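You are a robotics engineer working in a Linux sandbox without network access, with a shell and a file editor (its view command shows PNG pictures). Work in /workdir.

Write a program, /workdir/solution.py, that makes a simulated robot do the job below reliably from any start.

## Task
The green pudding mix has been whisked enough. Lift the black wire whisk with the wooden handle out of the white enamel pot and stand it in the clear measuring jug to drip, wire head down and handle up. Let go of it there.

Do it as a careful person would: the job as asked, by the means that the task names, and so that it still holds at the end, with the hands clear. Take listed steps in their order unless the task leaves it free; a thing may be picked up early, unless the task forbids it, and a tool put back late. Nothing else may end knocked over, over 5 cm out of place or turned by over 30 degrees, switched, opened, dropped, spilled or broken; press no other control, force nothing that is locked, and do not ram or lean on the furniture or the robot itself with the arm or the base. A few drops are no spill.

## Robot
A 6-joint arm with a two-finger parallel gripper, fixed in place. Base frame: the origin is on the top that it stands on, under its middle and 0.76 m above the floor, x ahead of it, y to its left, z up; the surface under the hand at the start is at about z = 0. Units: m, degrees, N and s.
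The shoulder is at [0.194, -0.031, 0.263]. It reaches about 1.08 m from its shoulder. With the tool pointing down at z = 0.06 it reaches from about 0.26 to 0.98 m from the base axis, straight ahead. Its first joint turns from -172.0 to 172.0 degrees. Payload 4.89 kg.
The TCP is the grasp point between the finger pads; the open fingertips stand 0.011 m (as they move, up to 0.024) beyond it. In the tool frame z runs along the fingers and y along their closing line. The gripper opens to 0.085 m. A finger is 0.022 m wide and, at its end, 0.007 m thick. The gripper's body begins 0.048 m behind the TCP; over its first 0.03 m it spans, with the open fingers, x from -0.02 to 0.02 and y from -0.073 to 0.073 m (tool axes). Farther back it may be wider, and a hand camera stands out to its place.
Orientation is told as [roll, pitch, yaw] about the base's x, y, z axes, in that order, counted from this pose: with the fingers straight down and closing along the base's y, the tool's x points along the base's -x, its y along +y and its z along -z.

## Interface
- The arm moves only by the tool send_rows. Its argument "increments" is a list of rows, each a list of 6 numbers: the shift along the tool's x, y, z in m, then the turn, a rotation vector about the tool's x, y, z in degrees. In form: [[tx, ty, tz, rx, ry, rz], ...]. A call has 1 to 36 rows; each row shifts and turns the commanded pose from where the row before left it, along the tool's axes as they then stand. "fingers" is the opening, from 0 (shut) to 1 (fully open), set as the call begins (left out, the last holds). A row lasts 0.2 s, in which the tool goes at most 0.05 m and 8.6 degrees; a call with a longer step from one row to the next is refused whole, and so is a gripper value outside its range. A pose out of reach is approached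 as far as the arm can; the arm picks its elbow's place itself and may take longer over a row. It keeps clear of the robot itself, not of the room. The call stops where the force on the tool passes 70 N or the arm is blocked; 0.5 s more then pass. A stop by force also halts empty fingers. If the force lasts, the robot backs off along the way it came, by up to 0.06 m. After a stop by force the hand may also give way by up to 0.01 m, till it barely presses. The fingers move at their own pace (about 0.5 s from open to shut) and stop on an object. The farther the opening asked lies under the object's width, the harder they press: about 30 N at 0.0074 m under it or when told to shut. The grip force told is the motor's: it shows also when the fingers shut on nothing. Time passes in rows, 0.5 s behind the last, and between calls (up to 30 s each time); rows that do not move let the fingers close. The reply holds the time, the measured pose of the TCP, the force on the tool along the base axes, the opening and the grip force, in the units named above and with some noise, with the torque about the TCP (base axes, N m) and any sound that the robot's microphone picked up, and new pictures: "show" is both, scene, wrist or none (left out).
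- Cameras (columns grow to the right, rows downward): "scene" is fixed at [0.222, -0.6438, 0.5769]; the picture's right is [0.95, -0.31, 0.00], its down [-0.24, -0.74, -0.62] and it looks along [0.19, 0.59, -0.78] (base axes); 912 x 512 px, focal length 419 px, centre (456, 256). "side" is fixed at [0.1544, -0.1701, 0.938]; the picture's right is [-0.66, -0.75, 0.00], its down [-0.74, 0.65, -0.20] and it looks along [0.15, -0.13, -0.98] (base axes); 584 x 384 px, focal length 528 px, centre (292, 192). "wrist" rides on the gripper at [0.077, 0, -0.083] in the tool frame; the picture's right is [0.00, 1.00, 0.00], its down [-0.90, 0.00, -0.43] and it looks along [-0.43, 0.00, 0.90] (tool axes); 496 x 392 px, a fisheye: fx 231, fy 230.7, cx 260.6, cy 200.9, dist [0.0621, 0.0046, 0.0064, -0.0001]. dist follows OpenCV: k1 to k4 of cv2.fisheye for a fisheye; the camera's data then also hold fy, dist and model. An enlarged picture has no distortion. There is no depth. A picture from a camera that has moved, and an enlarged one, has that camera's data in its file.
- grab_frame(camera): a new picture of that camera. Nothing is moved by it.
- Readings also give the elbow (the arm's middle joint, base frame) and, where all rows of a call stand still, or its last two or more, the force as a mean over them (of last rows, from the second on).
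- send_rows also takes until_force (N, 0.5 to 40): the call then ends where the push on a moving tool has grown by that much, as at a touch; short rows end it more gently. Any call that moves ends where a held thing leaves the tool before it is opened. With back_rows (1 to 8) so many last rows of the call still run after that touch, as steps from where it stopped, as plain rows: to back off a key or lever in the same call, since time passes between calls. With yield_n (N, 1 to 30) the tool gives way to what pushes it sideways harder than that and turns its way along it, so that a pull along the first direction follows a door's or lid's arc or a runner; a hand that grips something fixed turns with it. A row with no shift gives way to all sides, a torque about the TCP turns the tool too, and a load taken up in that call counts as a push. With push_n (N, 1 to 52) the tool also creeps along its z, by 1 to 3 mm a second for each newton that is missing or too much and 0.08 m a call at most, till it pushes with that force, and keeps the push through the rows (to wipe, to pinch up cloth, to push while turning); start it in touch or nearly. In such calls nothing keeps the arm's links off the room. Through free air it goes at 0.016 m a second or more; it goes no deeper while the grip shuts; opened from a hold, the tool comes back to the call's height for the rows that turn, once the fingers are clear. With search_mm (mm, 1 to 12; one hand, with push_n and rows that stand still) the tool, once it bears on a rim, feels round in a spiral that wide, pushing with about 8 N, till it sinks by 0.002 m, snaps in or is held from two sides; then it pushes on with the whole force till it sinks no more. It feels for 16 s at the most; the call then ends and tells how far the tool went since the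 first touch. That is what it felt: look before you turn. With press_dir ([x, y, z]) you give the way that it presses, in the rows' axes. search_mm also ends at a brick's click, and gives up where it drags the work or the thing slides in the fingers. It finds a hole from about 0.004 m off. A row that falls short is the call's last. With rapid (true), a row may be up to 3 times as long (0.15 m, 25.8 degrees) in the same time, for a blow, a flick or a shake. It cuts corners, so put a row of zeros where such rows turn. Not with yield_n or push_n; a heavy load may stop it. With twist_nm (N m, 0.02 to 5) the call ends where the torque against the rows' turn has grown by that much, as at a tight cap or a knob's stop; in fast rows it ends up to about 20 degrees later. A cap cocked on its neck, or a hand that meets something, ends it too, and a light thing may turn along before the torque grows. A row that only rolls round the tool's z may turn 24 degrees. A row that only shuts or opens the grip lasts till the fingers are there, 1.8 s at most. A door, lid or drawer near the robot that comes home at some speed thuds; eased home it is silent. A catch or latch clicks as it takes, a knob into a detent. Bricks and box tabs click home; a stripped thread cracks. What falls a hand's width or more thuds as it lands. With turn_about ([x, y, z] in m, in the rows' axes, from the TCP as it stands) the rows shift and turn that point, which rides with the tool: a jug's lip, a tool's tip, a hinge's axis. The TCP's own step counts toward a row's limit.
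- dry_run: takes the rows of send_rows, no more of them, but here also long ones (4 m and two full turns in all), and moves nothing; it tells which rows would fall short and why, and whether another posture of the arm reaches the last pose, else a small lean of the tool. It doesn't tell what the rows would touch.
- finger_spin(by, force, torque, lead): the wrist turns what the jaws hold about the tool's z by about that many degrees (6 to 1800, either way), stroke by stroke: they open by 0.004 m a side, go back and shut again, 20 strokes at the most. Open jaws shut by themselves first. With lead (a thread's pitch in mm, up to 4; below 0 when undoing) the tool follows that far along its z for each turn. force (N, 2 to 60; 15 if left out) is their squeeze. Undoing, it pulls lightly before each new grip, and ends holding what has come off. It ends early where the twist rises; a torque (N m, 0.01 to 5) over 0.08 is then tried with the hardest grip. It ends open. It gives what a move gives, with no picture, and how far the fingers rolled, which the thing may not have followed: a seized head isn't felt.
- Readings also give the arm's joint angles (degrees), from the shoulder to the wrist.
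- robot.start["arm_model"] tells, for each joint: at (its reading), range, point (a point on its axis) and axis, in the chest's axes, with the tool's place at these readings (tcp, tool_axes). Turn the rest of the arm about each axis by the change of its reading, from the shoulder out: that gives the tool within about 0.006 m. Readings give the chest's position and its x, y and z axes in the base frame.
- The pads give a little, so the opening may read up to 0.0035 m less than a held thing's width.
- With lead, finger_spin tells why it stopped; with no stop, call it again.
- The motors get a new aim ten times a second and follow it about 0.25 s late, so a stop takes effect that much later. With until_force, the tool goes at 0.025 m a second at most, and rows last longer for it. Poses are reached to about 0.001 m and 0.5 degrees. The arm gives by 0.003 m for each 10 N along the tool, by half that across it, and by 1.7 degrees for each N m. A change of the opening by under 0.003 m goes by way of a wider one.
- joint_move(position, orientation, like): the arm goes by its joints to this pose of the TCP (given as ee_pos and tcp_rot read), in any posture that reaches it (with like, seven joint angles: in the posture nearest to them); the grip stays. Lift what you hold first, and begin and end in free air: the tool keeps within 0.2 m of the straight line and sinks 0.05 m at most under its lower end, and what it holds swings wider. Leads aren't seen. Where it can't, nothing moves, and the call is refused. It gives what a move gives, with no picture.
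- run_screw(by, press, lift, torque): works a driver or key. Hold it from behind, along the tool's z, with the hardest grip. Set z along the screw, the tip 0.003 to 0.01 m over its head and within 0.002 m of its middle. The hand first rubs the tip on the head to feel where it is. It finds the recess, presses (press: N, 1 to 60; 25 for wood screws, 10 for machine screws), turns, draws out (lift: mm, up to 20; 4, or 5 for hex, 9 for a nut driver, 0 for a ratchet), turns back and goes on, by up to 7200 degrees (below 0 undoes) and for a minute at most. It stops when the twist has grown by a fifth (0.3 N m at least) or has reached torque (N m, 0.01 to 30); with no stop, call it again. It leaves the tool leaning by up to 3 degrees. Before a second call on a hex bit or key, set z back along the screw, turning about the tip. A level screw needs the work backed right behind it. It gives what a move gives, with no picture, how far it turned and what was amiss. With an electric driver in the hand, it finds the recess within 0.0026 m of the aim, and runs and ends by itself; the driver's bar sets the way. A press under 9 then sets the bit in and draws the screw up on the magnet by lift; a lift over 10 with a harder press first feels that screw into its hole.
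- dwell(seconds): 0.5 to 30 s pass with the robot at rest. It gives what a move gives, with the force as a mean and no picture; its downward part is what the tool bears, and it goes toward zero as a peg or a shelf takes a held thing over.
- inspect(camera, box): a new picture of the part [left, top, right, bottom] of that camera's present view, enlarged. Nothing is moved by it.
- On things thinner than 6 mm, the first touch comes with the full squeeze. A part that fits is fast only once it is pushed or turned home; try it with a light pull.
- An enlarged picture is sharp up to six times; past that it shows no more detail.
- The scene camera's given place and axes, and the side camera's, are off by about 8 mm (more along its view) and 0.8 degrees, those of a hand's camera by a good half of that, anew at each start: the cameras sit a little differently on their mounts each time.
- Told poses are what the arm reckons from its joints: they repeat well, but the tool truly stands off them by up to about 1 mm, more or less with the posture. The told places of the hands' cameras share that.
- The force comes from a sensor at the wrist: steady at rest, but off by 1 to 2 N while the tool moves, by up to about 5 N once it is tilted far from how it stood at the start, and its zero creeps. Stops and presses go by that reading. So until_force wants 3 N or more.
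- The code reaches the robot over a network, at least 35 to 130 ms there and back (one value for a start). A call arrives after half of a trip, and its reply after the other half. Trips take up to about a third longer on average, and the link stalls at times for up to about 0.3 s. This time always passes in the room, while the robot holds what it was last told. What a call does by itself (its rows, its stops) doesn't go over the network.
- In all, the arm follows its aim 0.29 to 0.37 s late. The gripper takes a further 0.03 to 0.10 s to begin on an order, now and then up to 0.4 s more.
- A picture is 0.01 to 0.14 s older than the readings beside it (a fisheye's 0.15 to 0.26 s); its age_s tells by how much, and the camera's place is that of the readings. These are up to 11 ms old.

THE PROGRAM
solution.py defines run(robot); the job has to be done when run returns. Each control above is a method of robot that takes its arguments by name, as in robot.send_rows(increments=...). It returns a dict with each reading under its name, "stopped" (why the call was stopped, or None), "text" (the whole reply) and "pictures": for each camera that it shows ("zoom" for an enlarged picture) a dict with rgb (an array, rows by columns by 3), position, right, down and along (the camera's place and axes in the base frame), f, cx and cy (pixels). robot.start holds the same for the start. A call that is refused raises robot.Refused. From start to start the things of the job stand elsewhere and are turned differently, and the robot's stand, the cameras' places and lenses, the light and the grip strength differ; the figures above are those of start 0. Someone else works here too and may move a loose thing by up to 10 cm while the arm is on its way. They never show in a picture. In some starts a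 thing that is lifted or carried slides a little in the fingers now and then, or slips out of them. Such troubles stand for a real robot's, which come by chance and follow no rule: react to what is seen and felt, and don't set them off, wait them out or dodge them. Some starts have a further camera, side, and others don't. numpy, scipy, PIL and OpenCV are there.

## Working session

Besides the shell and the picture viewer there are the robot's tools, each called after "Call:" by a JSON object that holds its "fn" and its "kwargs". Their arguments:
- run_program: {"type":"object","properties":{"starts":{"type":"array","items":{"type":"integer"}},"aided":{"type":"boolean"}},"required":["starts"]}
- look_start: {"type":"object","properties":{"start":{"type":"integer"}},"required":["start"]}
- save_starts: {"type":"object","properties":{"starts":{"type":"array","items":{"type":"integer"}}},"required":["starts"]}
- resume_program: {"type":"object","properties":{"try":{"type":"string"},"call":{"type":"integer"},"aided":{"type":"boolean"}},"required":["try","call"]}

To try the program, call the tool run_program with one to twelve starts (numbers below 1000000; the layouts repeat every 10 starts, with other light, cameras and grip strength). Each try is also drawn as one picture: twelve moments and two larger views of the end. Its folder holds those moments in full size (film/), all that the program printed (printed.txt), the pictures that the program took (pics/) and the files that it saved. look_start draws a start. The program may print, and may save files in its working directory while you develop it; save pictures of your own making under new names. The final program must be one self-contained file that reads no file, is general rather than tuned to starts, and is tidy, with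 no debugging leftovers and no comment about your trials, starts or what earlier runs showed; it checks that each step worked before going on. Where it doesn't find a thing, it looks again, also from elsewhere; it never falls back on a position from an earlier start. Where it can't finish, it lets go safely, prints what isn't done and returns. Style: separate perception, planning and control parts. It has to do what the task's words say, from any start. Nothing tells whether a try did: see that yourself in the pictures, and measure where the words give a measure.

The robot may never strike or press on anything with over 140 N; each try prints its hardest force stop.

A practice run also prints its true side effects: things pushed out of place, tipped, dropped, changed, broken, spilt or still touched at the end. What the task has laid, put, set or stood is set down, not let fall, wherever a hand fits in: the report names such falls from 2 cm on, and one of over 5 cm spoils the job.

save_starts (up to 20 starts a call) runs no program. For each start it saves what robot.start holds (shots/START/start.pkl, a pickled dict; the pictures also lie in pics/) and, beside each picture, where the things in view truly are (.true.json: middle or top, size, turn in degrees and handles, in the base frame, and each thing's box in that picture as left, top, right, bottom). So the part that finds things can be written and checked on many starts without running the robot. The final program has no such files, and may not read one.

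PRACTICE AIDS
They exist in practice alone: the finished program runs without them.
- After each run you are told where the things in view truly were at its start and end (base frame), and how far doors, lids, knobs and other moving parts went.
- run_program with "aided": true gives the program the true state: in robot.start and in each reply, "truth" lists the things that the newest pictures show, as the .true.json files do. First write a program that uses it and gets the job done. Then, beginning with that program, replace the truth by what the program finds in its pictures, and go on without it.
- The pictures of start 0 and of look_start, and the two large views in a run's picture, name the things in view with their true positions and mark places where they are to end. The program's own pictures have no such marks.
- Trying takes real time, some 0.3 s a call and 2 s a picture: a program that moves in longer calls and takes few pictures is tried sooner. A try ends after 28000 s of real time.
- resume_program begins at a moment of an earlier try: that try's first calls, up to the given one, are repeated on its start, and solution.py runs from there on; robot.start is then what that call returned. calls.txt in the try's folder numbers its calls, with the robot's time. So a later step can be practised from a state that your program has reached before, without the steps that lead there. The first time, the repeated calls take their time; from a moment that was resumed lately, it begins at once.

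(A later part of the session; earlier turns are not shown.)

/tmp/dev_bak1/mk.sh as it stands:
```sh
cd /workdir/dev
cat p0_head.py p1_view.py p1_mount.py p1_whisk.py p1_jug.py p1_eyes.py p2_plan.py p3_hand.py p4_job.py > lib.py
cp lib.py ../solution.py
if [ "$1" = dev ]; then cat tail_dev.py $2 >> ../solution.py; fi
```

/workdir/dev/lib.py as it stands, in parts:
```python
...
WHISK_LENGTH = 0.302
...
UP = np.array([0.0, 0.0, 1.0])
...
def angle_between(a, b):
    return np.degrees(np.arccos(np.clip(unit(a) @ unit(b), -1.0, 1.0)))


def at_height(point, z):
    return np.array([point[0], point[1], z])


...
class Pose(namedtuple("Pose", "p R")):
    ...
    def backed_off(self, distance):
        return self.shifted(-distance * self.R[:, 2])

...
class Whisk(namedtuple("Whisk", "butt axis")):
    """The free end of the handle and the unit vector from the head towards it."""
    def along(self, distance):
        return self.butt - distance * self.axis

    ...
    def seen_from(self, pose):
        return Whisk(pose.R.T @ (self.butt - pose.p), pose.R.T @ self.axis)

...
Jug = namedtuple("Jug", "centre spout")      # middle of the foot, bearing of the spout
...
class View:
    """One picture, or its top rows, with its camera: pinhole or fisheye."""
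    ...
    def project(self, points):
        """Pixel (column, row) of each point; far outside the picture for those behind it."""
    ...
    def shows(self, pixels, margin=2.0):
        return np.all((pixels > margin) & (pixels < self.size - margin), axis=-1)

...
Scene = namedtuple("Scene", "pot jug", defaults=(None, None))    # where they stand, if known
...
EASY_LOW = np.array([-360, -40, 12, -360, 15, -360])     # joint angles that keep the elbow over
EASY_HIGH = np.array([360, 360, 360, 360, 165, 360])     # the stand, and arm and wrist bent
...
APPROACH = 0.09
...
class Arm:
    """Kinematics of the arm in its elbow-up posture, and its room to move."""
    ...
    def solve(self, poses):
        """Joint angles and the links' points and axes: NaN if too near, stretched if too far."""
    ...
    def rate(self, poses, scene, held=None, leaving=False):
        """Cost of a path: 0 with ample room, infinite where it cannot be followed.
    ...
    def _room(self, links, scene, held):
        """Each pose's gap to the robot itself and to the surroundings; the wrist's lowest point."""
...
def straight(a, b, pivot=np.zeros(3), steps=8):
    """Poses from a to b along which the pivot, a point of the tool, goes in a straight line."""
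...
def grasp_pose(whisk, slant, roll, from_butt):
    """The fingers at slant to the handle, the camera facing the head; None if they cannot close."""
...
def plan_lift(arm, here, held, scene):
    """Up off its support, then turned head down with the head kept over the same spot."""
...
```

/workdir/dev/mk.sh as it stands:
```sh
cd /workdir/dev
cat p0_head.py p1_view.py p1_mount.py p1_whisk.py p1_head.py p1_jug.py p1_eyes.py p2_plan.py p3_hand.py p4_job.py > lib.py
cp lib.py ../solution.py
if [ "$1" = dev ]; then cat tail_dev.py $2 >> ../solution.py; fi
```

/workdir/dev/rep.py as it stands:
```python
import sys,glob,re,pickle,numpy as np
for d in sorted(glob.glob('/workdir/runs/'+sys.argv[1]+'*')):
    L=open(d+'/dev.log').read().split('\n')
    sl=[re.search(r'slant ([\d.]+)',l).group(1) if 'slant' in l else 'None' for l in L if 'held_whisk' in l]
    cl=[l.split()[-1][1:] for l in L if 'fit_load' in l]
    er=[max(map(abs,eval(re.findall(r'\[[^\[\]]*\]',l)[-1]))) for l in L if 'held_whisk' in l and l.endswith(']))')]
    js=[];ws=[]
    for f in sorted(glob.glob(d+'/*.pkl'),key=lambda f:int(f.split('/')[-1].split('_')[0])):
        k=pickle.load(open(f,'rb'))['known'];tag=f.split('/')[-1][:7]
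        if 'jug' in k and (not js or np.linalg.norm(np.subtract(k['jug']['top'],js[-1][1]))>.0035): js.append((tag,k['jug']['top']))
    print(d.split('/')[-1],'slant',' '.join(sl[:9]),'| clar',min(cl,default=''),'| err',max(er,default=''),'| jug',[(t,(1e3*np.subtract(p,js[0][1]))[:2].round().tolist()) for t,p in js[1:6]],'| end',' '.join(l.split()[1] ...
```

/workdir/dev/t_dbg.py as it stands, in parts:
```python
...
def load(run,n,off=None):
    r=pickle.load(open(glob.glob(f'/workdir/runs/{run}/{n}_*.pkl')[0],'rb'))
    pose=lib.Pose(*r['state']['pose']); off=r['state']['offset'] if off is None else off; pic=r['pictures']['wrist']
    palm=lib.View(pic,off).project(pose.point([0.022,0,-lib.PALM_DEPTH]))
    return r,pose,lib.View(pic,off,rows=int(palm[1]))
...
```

```bash
cd /workdir; python3 dev/rep.py 033 | grep -E '1154|1567' | cut -c1-420; cd dev; cat > t_ng.py <<'E'
import pickle,glob,lib,numpy as np,collections
from lib import *
for run in ('033_start1567','033_start1154'):
    st=pickle.load(open(f'/workdir/runs/{run}/00_start.pkl','rb')); arm=Arm(st)
    fs=sorted(glob.glob(f'/workdir/runs/{run}/*find_jug_wrist.pkl'),key=lambda f:int(f.split('/')[-1].split('_')[0])); r=pickle.load(open(fs[1],'rb')); s=r['state']
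    h=Whisk(*pickle.load(open(fs[0],'rb'))['state']['whisk'])
    w=Whisk(*s['whisk']); scene=Scene(at_height(h.along(.75*WHISK_LENGTH),0),Jug(*s['jug']))
    print(run,fs[1][-24:],w.butt.round(3),'elev %.0f'%w.elevation,w.along(.153).round(3),r['known']['whisk']['centre'])
    for slant in (39,50,57,64,75,85,95,105):
        o=[]
        for roll,fb in product((0,12,-12,25,-25,40,-40),(0.06,0.025,0.09)):
            g=grasp_pose(w,slant,roll,fb)
            if g is None: continue
            tilt=angle_between(g.R[:,2],-UP)
            if tilt<48:
                path=straight(g.backed_off(APPROACH),g,steps=3); q,links=arm.solve(path); body,sur,low=arm._room(links,scene,None)
                slack = np.minimum(q - np.maximum(arm.low, EASY_LOW), np.minimum(arm.high, EASY_HIGH) - q)
                o.append((min(body.min()/.05,sur.min()/.03,(slack.min()-2)/12),roll,fb,body.min(),sur.min(),slack.min(0).round(),arm.rate(path,scene),g))
        if o:
            b=max(o,key=lambda x:x[0]); print('  ',slant,'roll',b[1],b[2],'body %.3f sur %.3f'%b[3:5],b[5],'rate %.1f'%b[6],'lift',plan_lift(arm,b[7],w.seen_from(b[7]),scene)[0])
E
python3 t_ng.py
```

```text
033_start1154 slant 105.1 105.1 41.7 41.5 40.7 41.4 41.2 | clar .05 | err 9.2 | jug [('34_brin', [20.0, -16.0])] | end s23.9/.92 t23.7/.98 t23.8/.79 s-56.1/.67 s-53.5/.71 s-51.3/.65 t-51.2/.54 t-51.2/.65 s25.0/.88 t24.8/.98 t24.9/.78 s57.8/.81 ["phase ('pick_up', 4, 0.65)", 'Setback: the whisk is not in the fingers.', 'Setback: the arm cannot get at the handle.', 'Setback: the arm cannot get at the handle.', 'Setback
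033_start1567 slant 42.7 | clar .14 | err 3.7 | jug [] | end s24.4/.94 t24.3/.78 t24.4/.87 s-39.5/.65 s-38.4/.56 s-43.6/.62 s-46.0/.69 s-39.0/.62 s-47.9/.68 ["phase ('bring_to_jug', 1, 0.25)", 'Setback: the whisk is not in the fingers.', 'Setback: the arm cannot get at the handle.', 'Setback: the arm cannot get at the handle.', 'Setback: the arm cannot get at the handle.', 'Setback: the arm cannot get at the handle.'
033_start1567 67/15_find_jug_wrist.pkl [ 0.13  -0.392  0.003] elev -39 [ 0.184 -0.497  0.1  ] [0.18, -0.499, 0.099]
   85 roll 12 0.09 body -0.009 sur -0.042 [59. 60. -1. 24. 53. 25.] rate inf lift 10.513861202927295
   95 roll 12 0.09 body 0.004 sur -0.022 [67. 60.  5. 48. 64. 24.] rate inf lift 7.5196675547039
   105 roll 12 0.09 body 0.023 sur -0.002 [74. 50. 13. 69. 72. 22.] rate inf lift 5.713436177767333
033_start1154 54/16_find_jug_wrist.pkl [ 0.135 -0.452 -0.   ] elev -56 [ 0.169 -0.531  0.127] [0.176, -0.543, 0.115]
   105 roll 12 0.09 body -0.001 sur -0.010 [67. 65.  9. 46. 62. 17.] rate inf lift 7.7181753920657865
```

```bash
cd /workdir; sh dev/mk.sh; awk 'length>100' solution.py; grep -n -i -E 'trial|pickle|truth|open\(|spy|debug' solution.py; python3 -c "import solution" && rm -rf __pycache__; md5sum solution.py; cp solution.py dev/final2.py; wc -l solution.py
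```

```text
188d616fa116ac0e0c01264fb917ef2f  solution.py
1501 solution.py
```

Call:
{"fn": "run_program", "kwargs": {"starts": [217340,328451,439562,541673,652784,763895,874906,985017,196128,207239,318344,429457]}}

```text
start 217340: the program ran to its end; ended at 93 s after 54 calls; force stops 0; side effects: none; picture: runs/034_start217340/film.png
truly, at the start (base frame, m): whisk middle [0.326, -0.075, 0.083], turned -112.0 degrees; jug top [0.242, -0.437, 0.004], turned -94.0 degrees; lid middle [0.67, -0.545, 0.201], turned -90.0 degrees; orange pudding cup middle [0.576, -0.294, 0.023], turned -73.0 degrees; red pudding cup middle [0.572, -0.388, 0.023], turned -56.0 degrees; yellow pudding cup middle [0.572, -0.2, 0.023], turned -90.0 degrees; white pudding cup middle [0.672, -0.314, 0.023], turned -22.0 degrees; long life milk carton middle [0.67, -0.545, 0.102], turned -90.0 degrees; purple pudding cup middle [0.676, -0.408, 0.023], turned -5.0 degrees; lid middle [0.6, -0.085, 0.087], turned -78.0 degrees; blue pudding cup middle [0.676, -0.22, 0.023], turned -39.0 degrees; measuring jug middle [0.241, -0.452, 0.073], turned -94.0 degrees; pandan essence bottle middle [0.6, -0.085, 0.045], turned -78.0 degrees; agar box flap middle [0.706, -0.09, 0.092], turned to 110.0 degrees (shut 0.0, open 150.0); dial middle [0.535, -0.62, 0.048], turned to 0.0 degrees (shut 0.0, open 355.0); empty agar box middle [0.685, -0.09, 0.038], turned -90.0 degrees
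truly, at the end (base frame, m): whisk middle [0.214, -0.464, 0.14], turned -136.0 degrees; jug top [0.242, -0.437, 0.004], turned -94.0 degrees; measuring jug middle [0.241, -0.451, 0.073], turned -94.0 degrees
truly, parts that move: agar box flap turns from 0 (shut) to 150 (open) degrees: 110 at the start, -0 to 110 on the way, -0 at the end; dial turns from 0 (shut) to 355 (open) degrees: 0 at the start, 0 to 0 on the way, 0 at the end; agar box flap turns from 0 (shut) to 150 (open) degrees: -0 at the start, -0 to -0 on the way, -0 at the end; agar box flap turns from 0 (shut) to 150 (open) degrees: 110 at the start, 110 to 110 on the way, 110 at the end
Done: the whisk stands in the jug, head down, and the hand is clear.

start 328451: the program ran to its end; ended at 88 s after 54 calls; force stops 0; side effects: none; picture: runs/034_start328451/film.png
truly, at the start (base frame, m): whisk middle [0.532, 0.246, 0.083], turned -157.0 degrees; jug top [0.281, 0.285, 0.004], turned -135.0 degrees; enamel pot middle [0.588, 0.295, 0.046], turned -135.0 degrees; measuring jug middle [0.27, 0.275, 0.073], turned -135.0 degrees; orange pudding cup middle [0.694, -0.12, 0.023], turned -118.0 degrees; yellow pudding cup middle [0.758, -0.051, 0.023], turned -135.0 degrees; red pudding cup middle [0.625, -0.184, 0.023], turned -101.0 degrees; lid middle [0.859, 0.011, 0.087], turned -123.0 degrees; pandan essence bottle middle [0.859, 0.011, 0.045], turned -123.0 degrees
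truly, at the end (base frame, m): whisk middle [0.283, 0.247, 0.136], turned -86.0 degrees; jug top [0.281, 0.286, 0.004], turned -135.0 degrees; measuring jug middle [0.271, 0.275, 0.073], turned -135.0 degrees
Done: the whisk stands in the jug, head down, and the hand is clear.

start 439562: the program ran to its end; ended at 92 s after 52 calls; force stops 0; side effects: none; picture: runs/034_start439562/film.png
truly, at the start (base frame, m): whisk middle [0.517, 0.261, 0.083], turned -157.0 degrees; jug top [0.265, 0.301, 0.004], turned -135.0 degrees; measuring jug middle [0.255, 0.29, 0.073], turned -135.0 degrees; enamel pot middle [0.572, 0.311, 0.046], turned -135.0 degrees; spoon middle [0.46, 0.46, 0.009], turned -132.0 degrees
truly, at the end (base frame, m): whisk middle [0.266, 0.262, 0.14], turned -88.0 degrees; jug top [0.265, 0.301, 0.004], turned -135.0 degrees; measuring jug middle [0.255, 0.291, 0.073], turned -135.0 degrees; enamel pot middle [0.572, 0.311, 0.046], turned -135.0 degrees
Done: the whisk stands in the jug, head down, and the hand is clear.

start 541673: the program ran to its end; ended at 87 s after 51 calls; force stops 0; side effects: none; picture: runs/034_start541673/film.png
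truly, at the start (base frame, m): whisk middle [0.448, 0.013, 0.083], turned -67.0 degrees; jug top [0.577, -0.215, 0.004], turned -131.0 degrees; enamel pot middle [0.399, 0.068, 0.046], turned -45.0 degrees; measuring jug middle [0.567, -0.226, 0.073], turned -131.0 degrees; spoon middle [0.25, -0.044, 0.009], turned -42.0 degrees; orange pudding cup middle [0.615, 0.2, 0.023], turned -28.0 degrees; red pudding cup middle [0.679, 0.13, 0.023], turned -11.0 degrees; yellow pudding cup middle [0.546, 0.263, 0.023], turned -45.0 degrees; lid middle [0.859, 0.089, 0.201], turned -45.0 degrees
truly, at the end (base frame, m): whisk middle [0.581, -0.253, 0.14], turned -88.0 degrees; jug top [0.577, -0.214, 0.004], turned -131.0 degrees; measuring jug middle [0.568, -0.225, 0.073], turned -131.0 degrees; lid middle [0.849, -0.205, 0.194], turned -70.0 degrees
truly, parts that move: dial turns from 0 (shut) to 355 (open) degrees: 0 at the start, 0 to 0 on the way, 0 at the end; kitchen scale tare button slides from 0 (shut) to 2 (open) mm: -0 at the start, -0 to -0 on the way, -0 at the end
Done: the whisk stands in the jug, head down, and the hand is clear.

start 652784: the program ran to its end; ended at 106 s after 56 calls; force stops 0; side effects: none; picture: runs/034_start652784/film.png
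truly, at the start (base frame, m): whisk middle [0.199, -0.579, 0.083], turned 113.0 degrees; jug top [0.079, -0.286, 0.004], turned -8.0 degrees; spoon middle [0.397, -0.522, 0.009], turned 138.0 degrees; enamel pot middle [0.248, -0.634, 0.046], turned 135.0 degrees; measuring jug middle [0.094, -0.288, 0.073], turned -8.0 degrees
truly, at the end (base frame, m): whisk middle [0.08, -0.245, 0.147], turned 86.0 degrees; jug top [0.079, -0.286, 0.004], turned -8.0 degrees; measuring jug middle [0.094, -0.288, 0.073], turned -8.0 degrees
Done: the whisk stands in the jug, head down, and the hand is clear.

start 763895: the program ran to its end; ended at 97 s after 55 calls; force stops 0; side effects: none; picture: runs/034_start763895/film.png
truly, at the start (base frame, m): whisk middle [0.234, -0.695, 0.083], turned 113.0 degrees; jug top [0.129, -0.337, 0.004], turned -130.0 degrees; spoon middle [0.433, -0.638, 0.009], turned 138.0 degrees; enamel pot middle [0.284, -0.75, 0.046], turned 135.0 degrees; measuring jug middle [0.12, -0.348, 0.073], turned -130.0 degrees
truly, at the end (base frame, m): whisk middle [0.092, -0.342, 0.136], turned -171.0 degrees; jug top [0.13, -0.337, 0.004], turned -130.0 degrees; measuring jug middle [0.121, -0.348, 0.073], turned -130.0 degrees
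truly, parts that move: agar box flap turns from 0 (shut) to 150 (open) degrees: -0 at the start, -0 to -0 on the way, -0 at the end; agar box flap turns from 0 (shut) to 150 (open) degrees: -0 at the start, -0 to -0 on the way, -0 at the end; agar box flap turns from 0 (shut) to 150 (open) degrees: 110 at the start, 110 to 110 on the way, 110 at the end
Done: the whisk stands in the jug, head down, and the hand is clear.

start 874906: the program ran to its end; ended at 97 s after 54 calls; force stops 0; side effects: none; picture: runs/034_start874906/film.png
truly, at the start (base frame, m): whisk middle [0.672, 0.211, 0.083], turned -157.0 degrees; jug top [0.43, 0.007, 0.004], turned 145.0 degrees; orange pudding cup middle [0.694, -0.12, 0.023], turned -118.0 degrees; yellow pudding cup middle [0.758, -0.051, 0.023], turned -135.0 degrees; lid middle [0.859, 0.011, 0.087], turned -123.0 degrees; measuring jug middle [0.418, 0.015, 0.073], turned 145.0 degrees; red pudding cup middle [0.625, -0.184, 0.023], turned -101.0 degrees; pandan essence bottle middle [0.859, 0.011, 0.045], turned -123.0 degrees; white pudding cup middle [0.748, -0.202, 0.023], turned -67.0 degrees; blue pudding cup middle [0.817, -0.138, 0.023], turned -84.0 degrees; agar box flap middle [0.931, -0.068, 0.092], turned to 110.0 degrees (shut 0.0, open 150.0); purple pudding cup middle [0.685, -0.271, 0.023], turned -50.0 degrees; enamel pot middle [0.727, 0.26, 0.046], turned -135.0 degrees; empty agar box middle [0.916, -0.053, 0.038], turned -135.0 degrees; agar box flap middle [0.937, 0.138, 0.075], turned to -0.0 degrees (shut 0.0, open 150.0); lid middle [0.979, 0.011, 0.064], turned -135.0 degrees
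truly, at the end (base frame, m): whisk middle [0.393, -0.004, 0.14], turned -164.0 degrees; jug top [0.43, 0.007, 0.004], turned 145.0 degrees; measuring jug middle [0.418, 0.015, 0.073], turned 145.0 degrees
truly, parts that move: agar box flap turns from 0 (shut) to 150 (open) degrees: 110 at the start, 110 to 110 on the way, 110 at the end; agar box flap turns from 0 (shut) to 150 (open) degrees: -0 at the start, -0 to -0 on the way, -0 at the end; agar box flap turns from 0 (shut) to 150 (open) degrees: -0 at the start, -0 to -0 on the way, -0 at the end; dial turns from 0 (shut) to 355 (open) degrees: 0 at the start, 0 to 0 on the way, 0 at the end
Done: the whisk stands in the jug, head down, and the hand is clear.

start 985017: the program ran to its end; ended at 98 s after 55 calls; force stops 0; side effects: none; picture: runs/034_start985017/film.png
truly, at the start (base frame, m): whisk middle [0.219, -0.559, 0.083], turned 113.0 degrees; jug top [0.141, -0.285, 0.004], turned -131.0 degrees; red pudding cup middle [-0.184, -0.625, 0.023], turned 169.0 degrees; orange pudding cup middle [-0.12, -0.694, 0.023], turned 152.0 degrees; yellow pudding cup middle [-0.051, -0.758, 0.023], turned 135.0 degrees; lid middle [0.011, -0.859, 0.087], turned 147.0 degrees; white pudding cup middle [-0.202, -0.748, 0.023], turned -157.0 degrees; long life milk carton middle [-0.364, -0.583, 0.102], turned 135.0 degrees; purple pudding cup middle [-0.272, -0.684, 0.023], turned -140.0 degrees; blue pudding cup middle [-0.139, -0.817, 0.023], turned -174.0 degrees; measuring jug middle [0.131, -0.296, 0.073], turned -131.0 degrees; dial middle [-0.322, -0.435, 0.048], turned to 0.0 degrees (shut 0.0, open 355.0); pandan essence bottle middle [0.011, -0.859, 0.045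], turned 147.0 degrees; enamel pot middle [0.268, -0.615, 0.046], turned 135.0 degrees; lid middle [-0.354, -0.29, 0.194], turned 110.0 degrees; kitchen timer middle [-0.322, -0.435, 0.017], turned 135.0 degrees
truly, at the end (base frame, m): whisk middle [0.12, -0.254, 0.141], turned 125.0 degrees; jug top [0.142, -0.286, 0.004], turned -131.0 degrees; measuring jug middle [0.132, -0.297, 0.073], turned -131.0 degrees
truly, parts that move: dial turns from 0 (shut) to 355 (open) degrees: 0 at the start, 0 to 0 on the way, 0 at the end
Done: the whisk stands in the jug, head down, and the hand is clear.

start 196128: the program ran to its end; ended at 86 s after 51 calls; force stops 0; side effects: none; picture: runs/034_start196128/film.png
truly, at the start (base frame, m): whisk middle [0.499, 0.279, 0.083], turned -157.0 degrees; jug top [0.296, 0.133, 0.004], turned -126.0 degrees; spoon middle [0.442, 0.477, 0.009], turned -132.0 degrees
truly, at the end (base frame, m): whisk middle [0.271, 0.104, 0.139], turned -131.0 degrees; jug top [0.296, 0.133, 0.004], turned -126.0 degrees; measuring jug middle [0.287, 0.121, 0.073], turned -126.0 degrees
Done: the whisk stands in the jug, head down, and the hand is clear.

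start 207239: the program ran to its end; ended at 95 s after 54 calls; force stops 0; side effects: none; picture: runs/034_start207239/film.png
truly, at the start (base frame, m): whisk middle [0.15, 0.383, 0.083], turned -22.0 degrees; jug top [0.52, 0.192, 0.004], turned -119.0 degrees; measuring jug middle [0.513, 0.179, 0.073], turned -119.0 degrees; red pudding cup middle [0.388, 0.572, 0.023], turned 34.0 degrees; orange pudding cup middle [0.294, 0.576, 0.023], turned 17.0 degrees; dial middle [0.62, 0.535, 0.048], turned to 0.0 degrees (shut 0.0, open 355.0); lid middle [0.545, 0.67, 0.201], turned 0.0 degrees; kitchen timer middle [0.62, 0.535, 0.017], turned 0.0 degrees; lid middle [0.745, 0.455, 0.194], turned -25.0 degrees; long life milk carton middle [0.545, 0.67, 0.102], turned 0.0 degrees; yellow pudding cup middle [0.2, 0.572, 0.023], turned 0.0 degrees; purple pudding cup middle [0.408, 0.676, 0.023], turned 85.0 degrees; coconut milk bottle middle [0.745, 0.455, 0.099], turned -25.0 degrees; enamel pot middle [0.076, 0.387, 0.046], turned 0.0 degrees; white pudding cup middle [0.314, 0.672, 0.023], turned 68.0 degrees; kitchen scale middle [0.735, 0.24, 0.009], turned 0.0 degrees
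truly, at the end (base frame, m): whisk middle [0.555, 0.174, 0.141], turned -31.0 degrees; jug top [0.52, 0.192, 0.004], turned -119.0 degrees; measuring jug middle [0.513, 0.179, 0.073], turned -119.0 degrees
truly, parts that move: dial turns from 0 (shut) to 355 (open) degrees: 0 at the start, 0 to 0 on the way, 0 at the end; agar box flap turns from 0 (shut) to 150 (open) degrees: 110 at the start, 110 to 110 on the way, 110 at the end; agar box flap turns from 0 (shut) to 150 (open) degrees: -0 at the start, -0 to -0 on the way, -0 at the end; kitchen scale tare button slides from 0 (shut) to 2 (open) mm: -0 at the start, -0 to -0 on the way, -0 at the end; agar box flap turns from 0 (shut) to 150 (open) degrees: -0 at the start, -0 to -0 on the way, -0 at the end
Done: the whisk stands in the jug, head down, and the hand is clear.

start 318344: the program ran to its end; ended at 112 s after 58 calls; force stops 0; side effects: none; picture: runs/034_start318344/film.png
truly, at the start (base frame, m): whisk middle [0.199, -0.579, 0.083], turned 113.0 degrees; jug top [0.079, -0.286, 0.004], turned -8.0 degrees; lid middle [-0.364, -0.583, 0.201], turned 135.0 degrees; orange pudding cup middle [-0.12, -0.694, 0.023], turned 152.0 degrees; red pudding cup middle [-0.184, -0.625, 0.023], turned 169.0 degrees; yellow pudding cup middle [-0.051, -0.758, 0.023], turned 135.0 degrees; lid middle [0.011, -0.859, 0.087], turned 147.0 degrees; long life milk carton middle [-0.364, -0.583, 0.102], turned 135.0 degrees
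truly, at the end (base frame, m): whisk middle [0.077, -0.248, 0.136], turned 95.0 degrees; jug top [0.079, -0.286, 0.004], turned -8.0 degrees; measuring jug middle [0.094, -0.288, 0.073], turned -8.0 degrees
Done: the whisk stands in the jug, head down, and the hand is clear.

start 429457: the program ran to its end; ended at 95 s after 57 calls; force stops 0; side effects: none; picture: runs/034_start429457/film.png
truly, at the start (base frame, m): whisk middle [0.219, -0.559, 0.083], turned 113.0 degrees; jug top [0.141, -0.285, 0.004], turned -131.0 degrees
truly, at the end (base frame, m): whisk middle [0.104, -0.273, 0.14], turned 164.0 degrees; jug top [0.141, -0.285, 0.004], turned -131.0 degrees; measuring jug middle [0.132, -0.296, 0.073], turned -131.0 degrees
truly, parts that move: kitchen scale tare button slides from 0 (shut) to 2 (open) mm: -0 at the start, -0 to -0 on the way, -0 at the end
Done: the whisk stands in the jug, head down, and the hand is clear.
```

```bash
cd /workdir; ls runs/034_start217340/film; python3 - <<'E'
import cv2,glob,numpy as np
ims=[]
for d in sorted(glob.glob('/workdir/runs/034_*')):
    im=cv2.imread(d+'/film.png'); h=im.shape[0]
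    t=cv2.resize(im[int(h*.62):int(h*.98),:640],(480,270)); cv2.putText(t,d[-6:],(5,20),0,.6,(0,0,255),2); ims.append(t)
cv2.imwrite('/workdir/dev/v.png',np.vstack([np.hstack(ims[i:i+4]) for i in (0,4,8)]))
f=sorted(glob.glob('/workdir/runs/034_start217340/film/*.png')); print(f[0],f[-1])
E
```

```text
00_0s.png
01_4s.png
02_20s.png
03_26s.png
04_27s.png
05_43s.png
06_49s.png
07_63s.png
08_70s.png
09_78s.png
10_93s.png
11_93s.png
/workdir/runs/034_start217340/film/00_0s.png /workdir/runs/034_start217340/film/11_93s.png
```

View /workdir/dev/v.png

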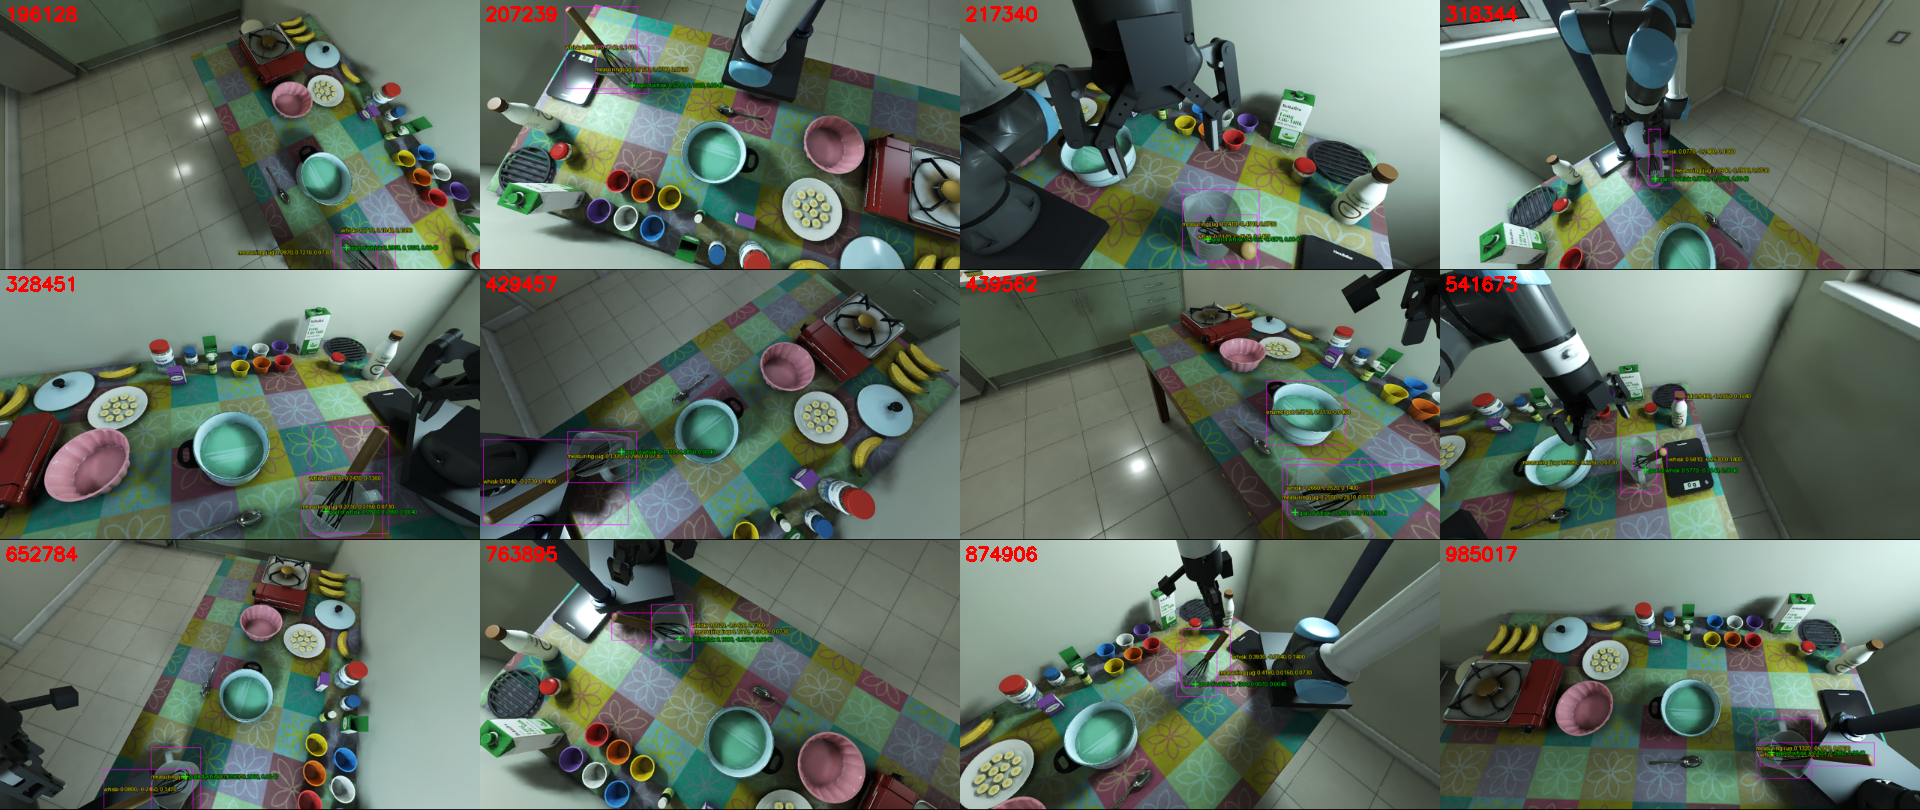

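```bash
cd /workdir/dev; python3 - <<'E'
import json,cv2,glob,numpy as np
from lib import *
ims=[]
for f in sorted(glob.glob('/workdir/runs/034_start217340/pics/*.png')):
    j=json.load(open(f[:-3]+'json')); j={k:(np.array(v) if isinstance(v,list) else v) for k,v in j.items()}; im=cv2.imread(f); j['rgb']=im[...,::-1]
    v=View(j); p=v.project(np.array([.695,-.09,.07]))
    if v.shows(p,12):
        c=cv2.getRectSubPix(im,(70,70),tuple(map(float,p))); t=cv2.resize(c,(210,210),interpolation=cv2.INTER_CUBIC); cv2.putText(t,f.split('/')[-1][:-4],(3,15),0,.55,(0,0,255),2); ims.append(t)
print(len(ims),len(glob.glob('/workdir/runs/034_start217340/pics/*.png')),f)
ims+=[0*ims[0]]*(-len(ims)%7)
cv2.imwrite('v.png',np.vstack([np.hstack(ims[i:i+7]) for i in range(0,len(ims),7)]))
E
md5sum /workdir/solution.py /workdir/runs/034_start217340/solution.py
```

```text
9 20 /workdir/runs/034_start217340/pics/064_wrist.png
188d616fa116ac0e0c01264fb917ef2f  /workdir/solution.py
188d616fa116ac0e0c01264fb917ef2f  /workdir/runs/034_start217340/solution.py
```

View /workdir/dev/v.png

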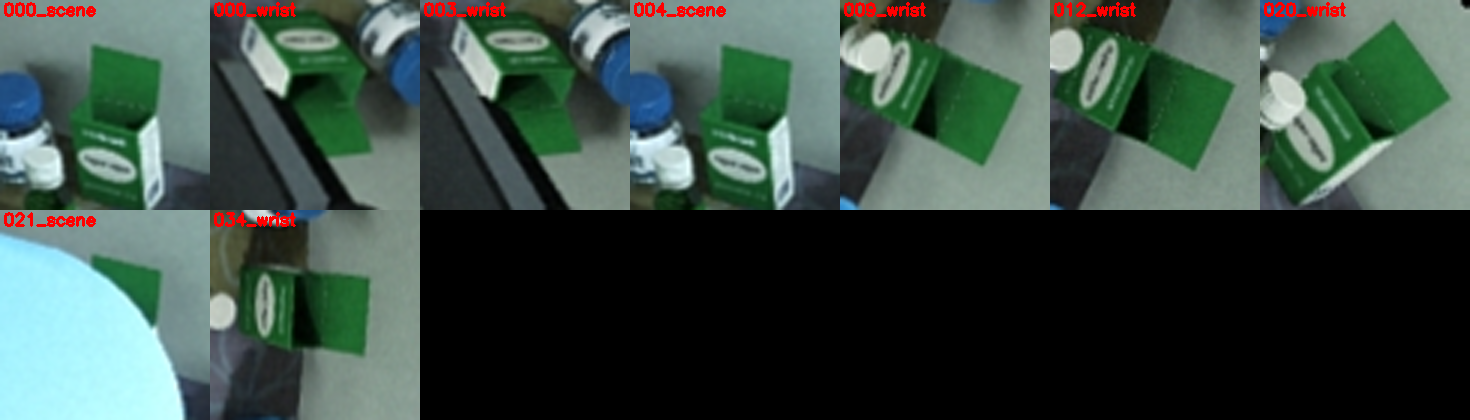

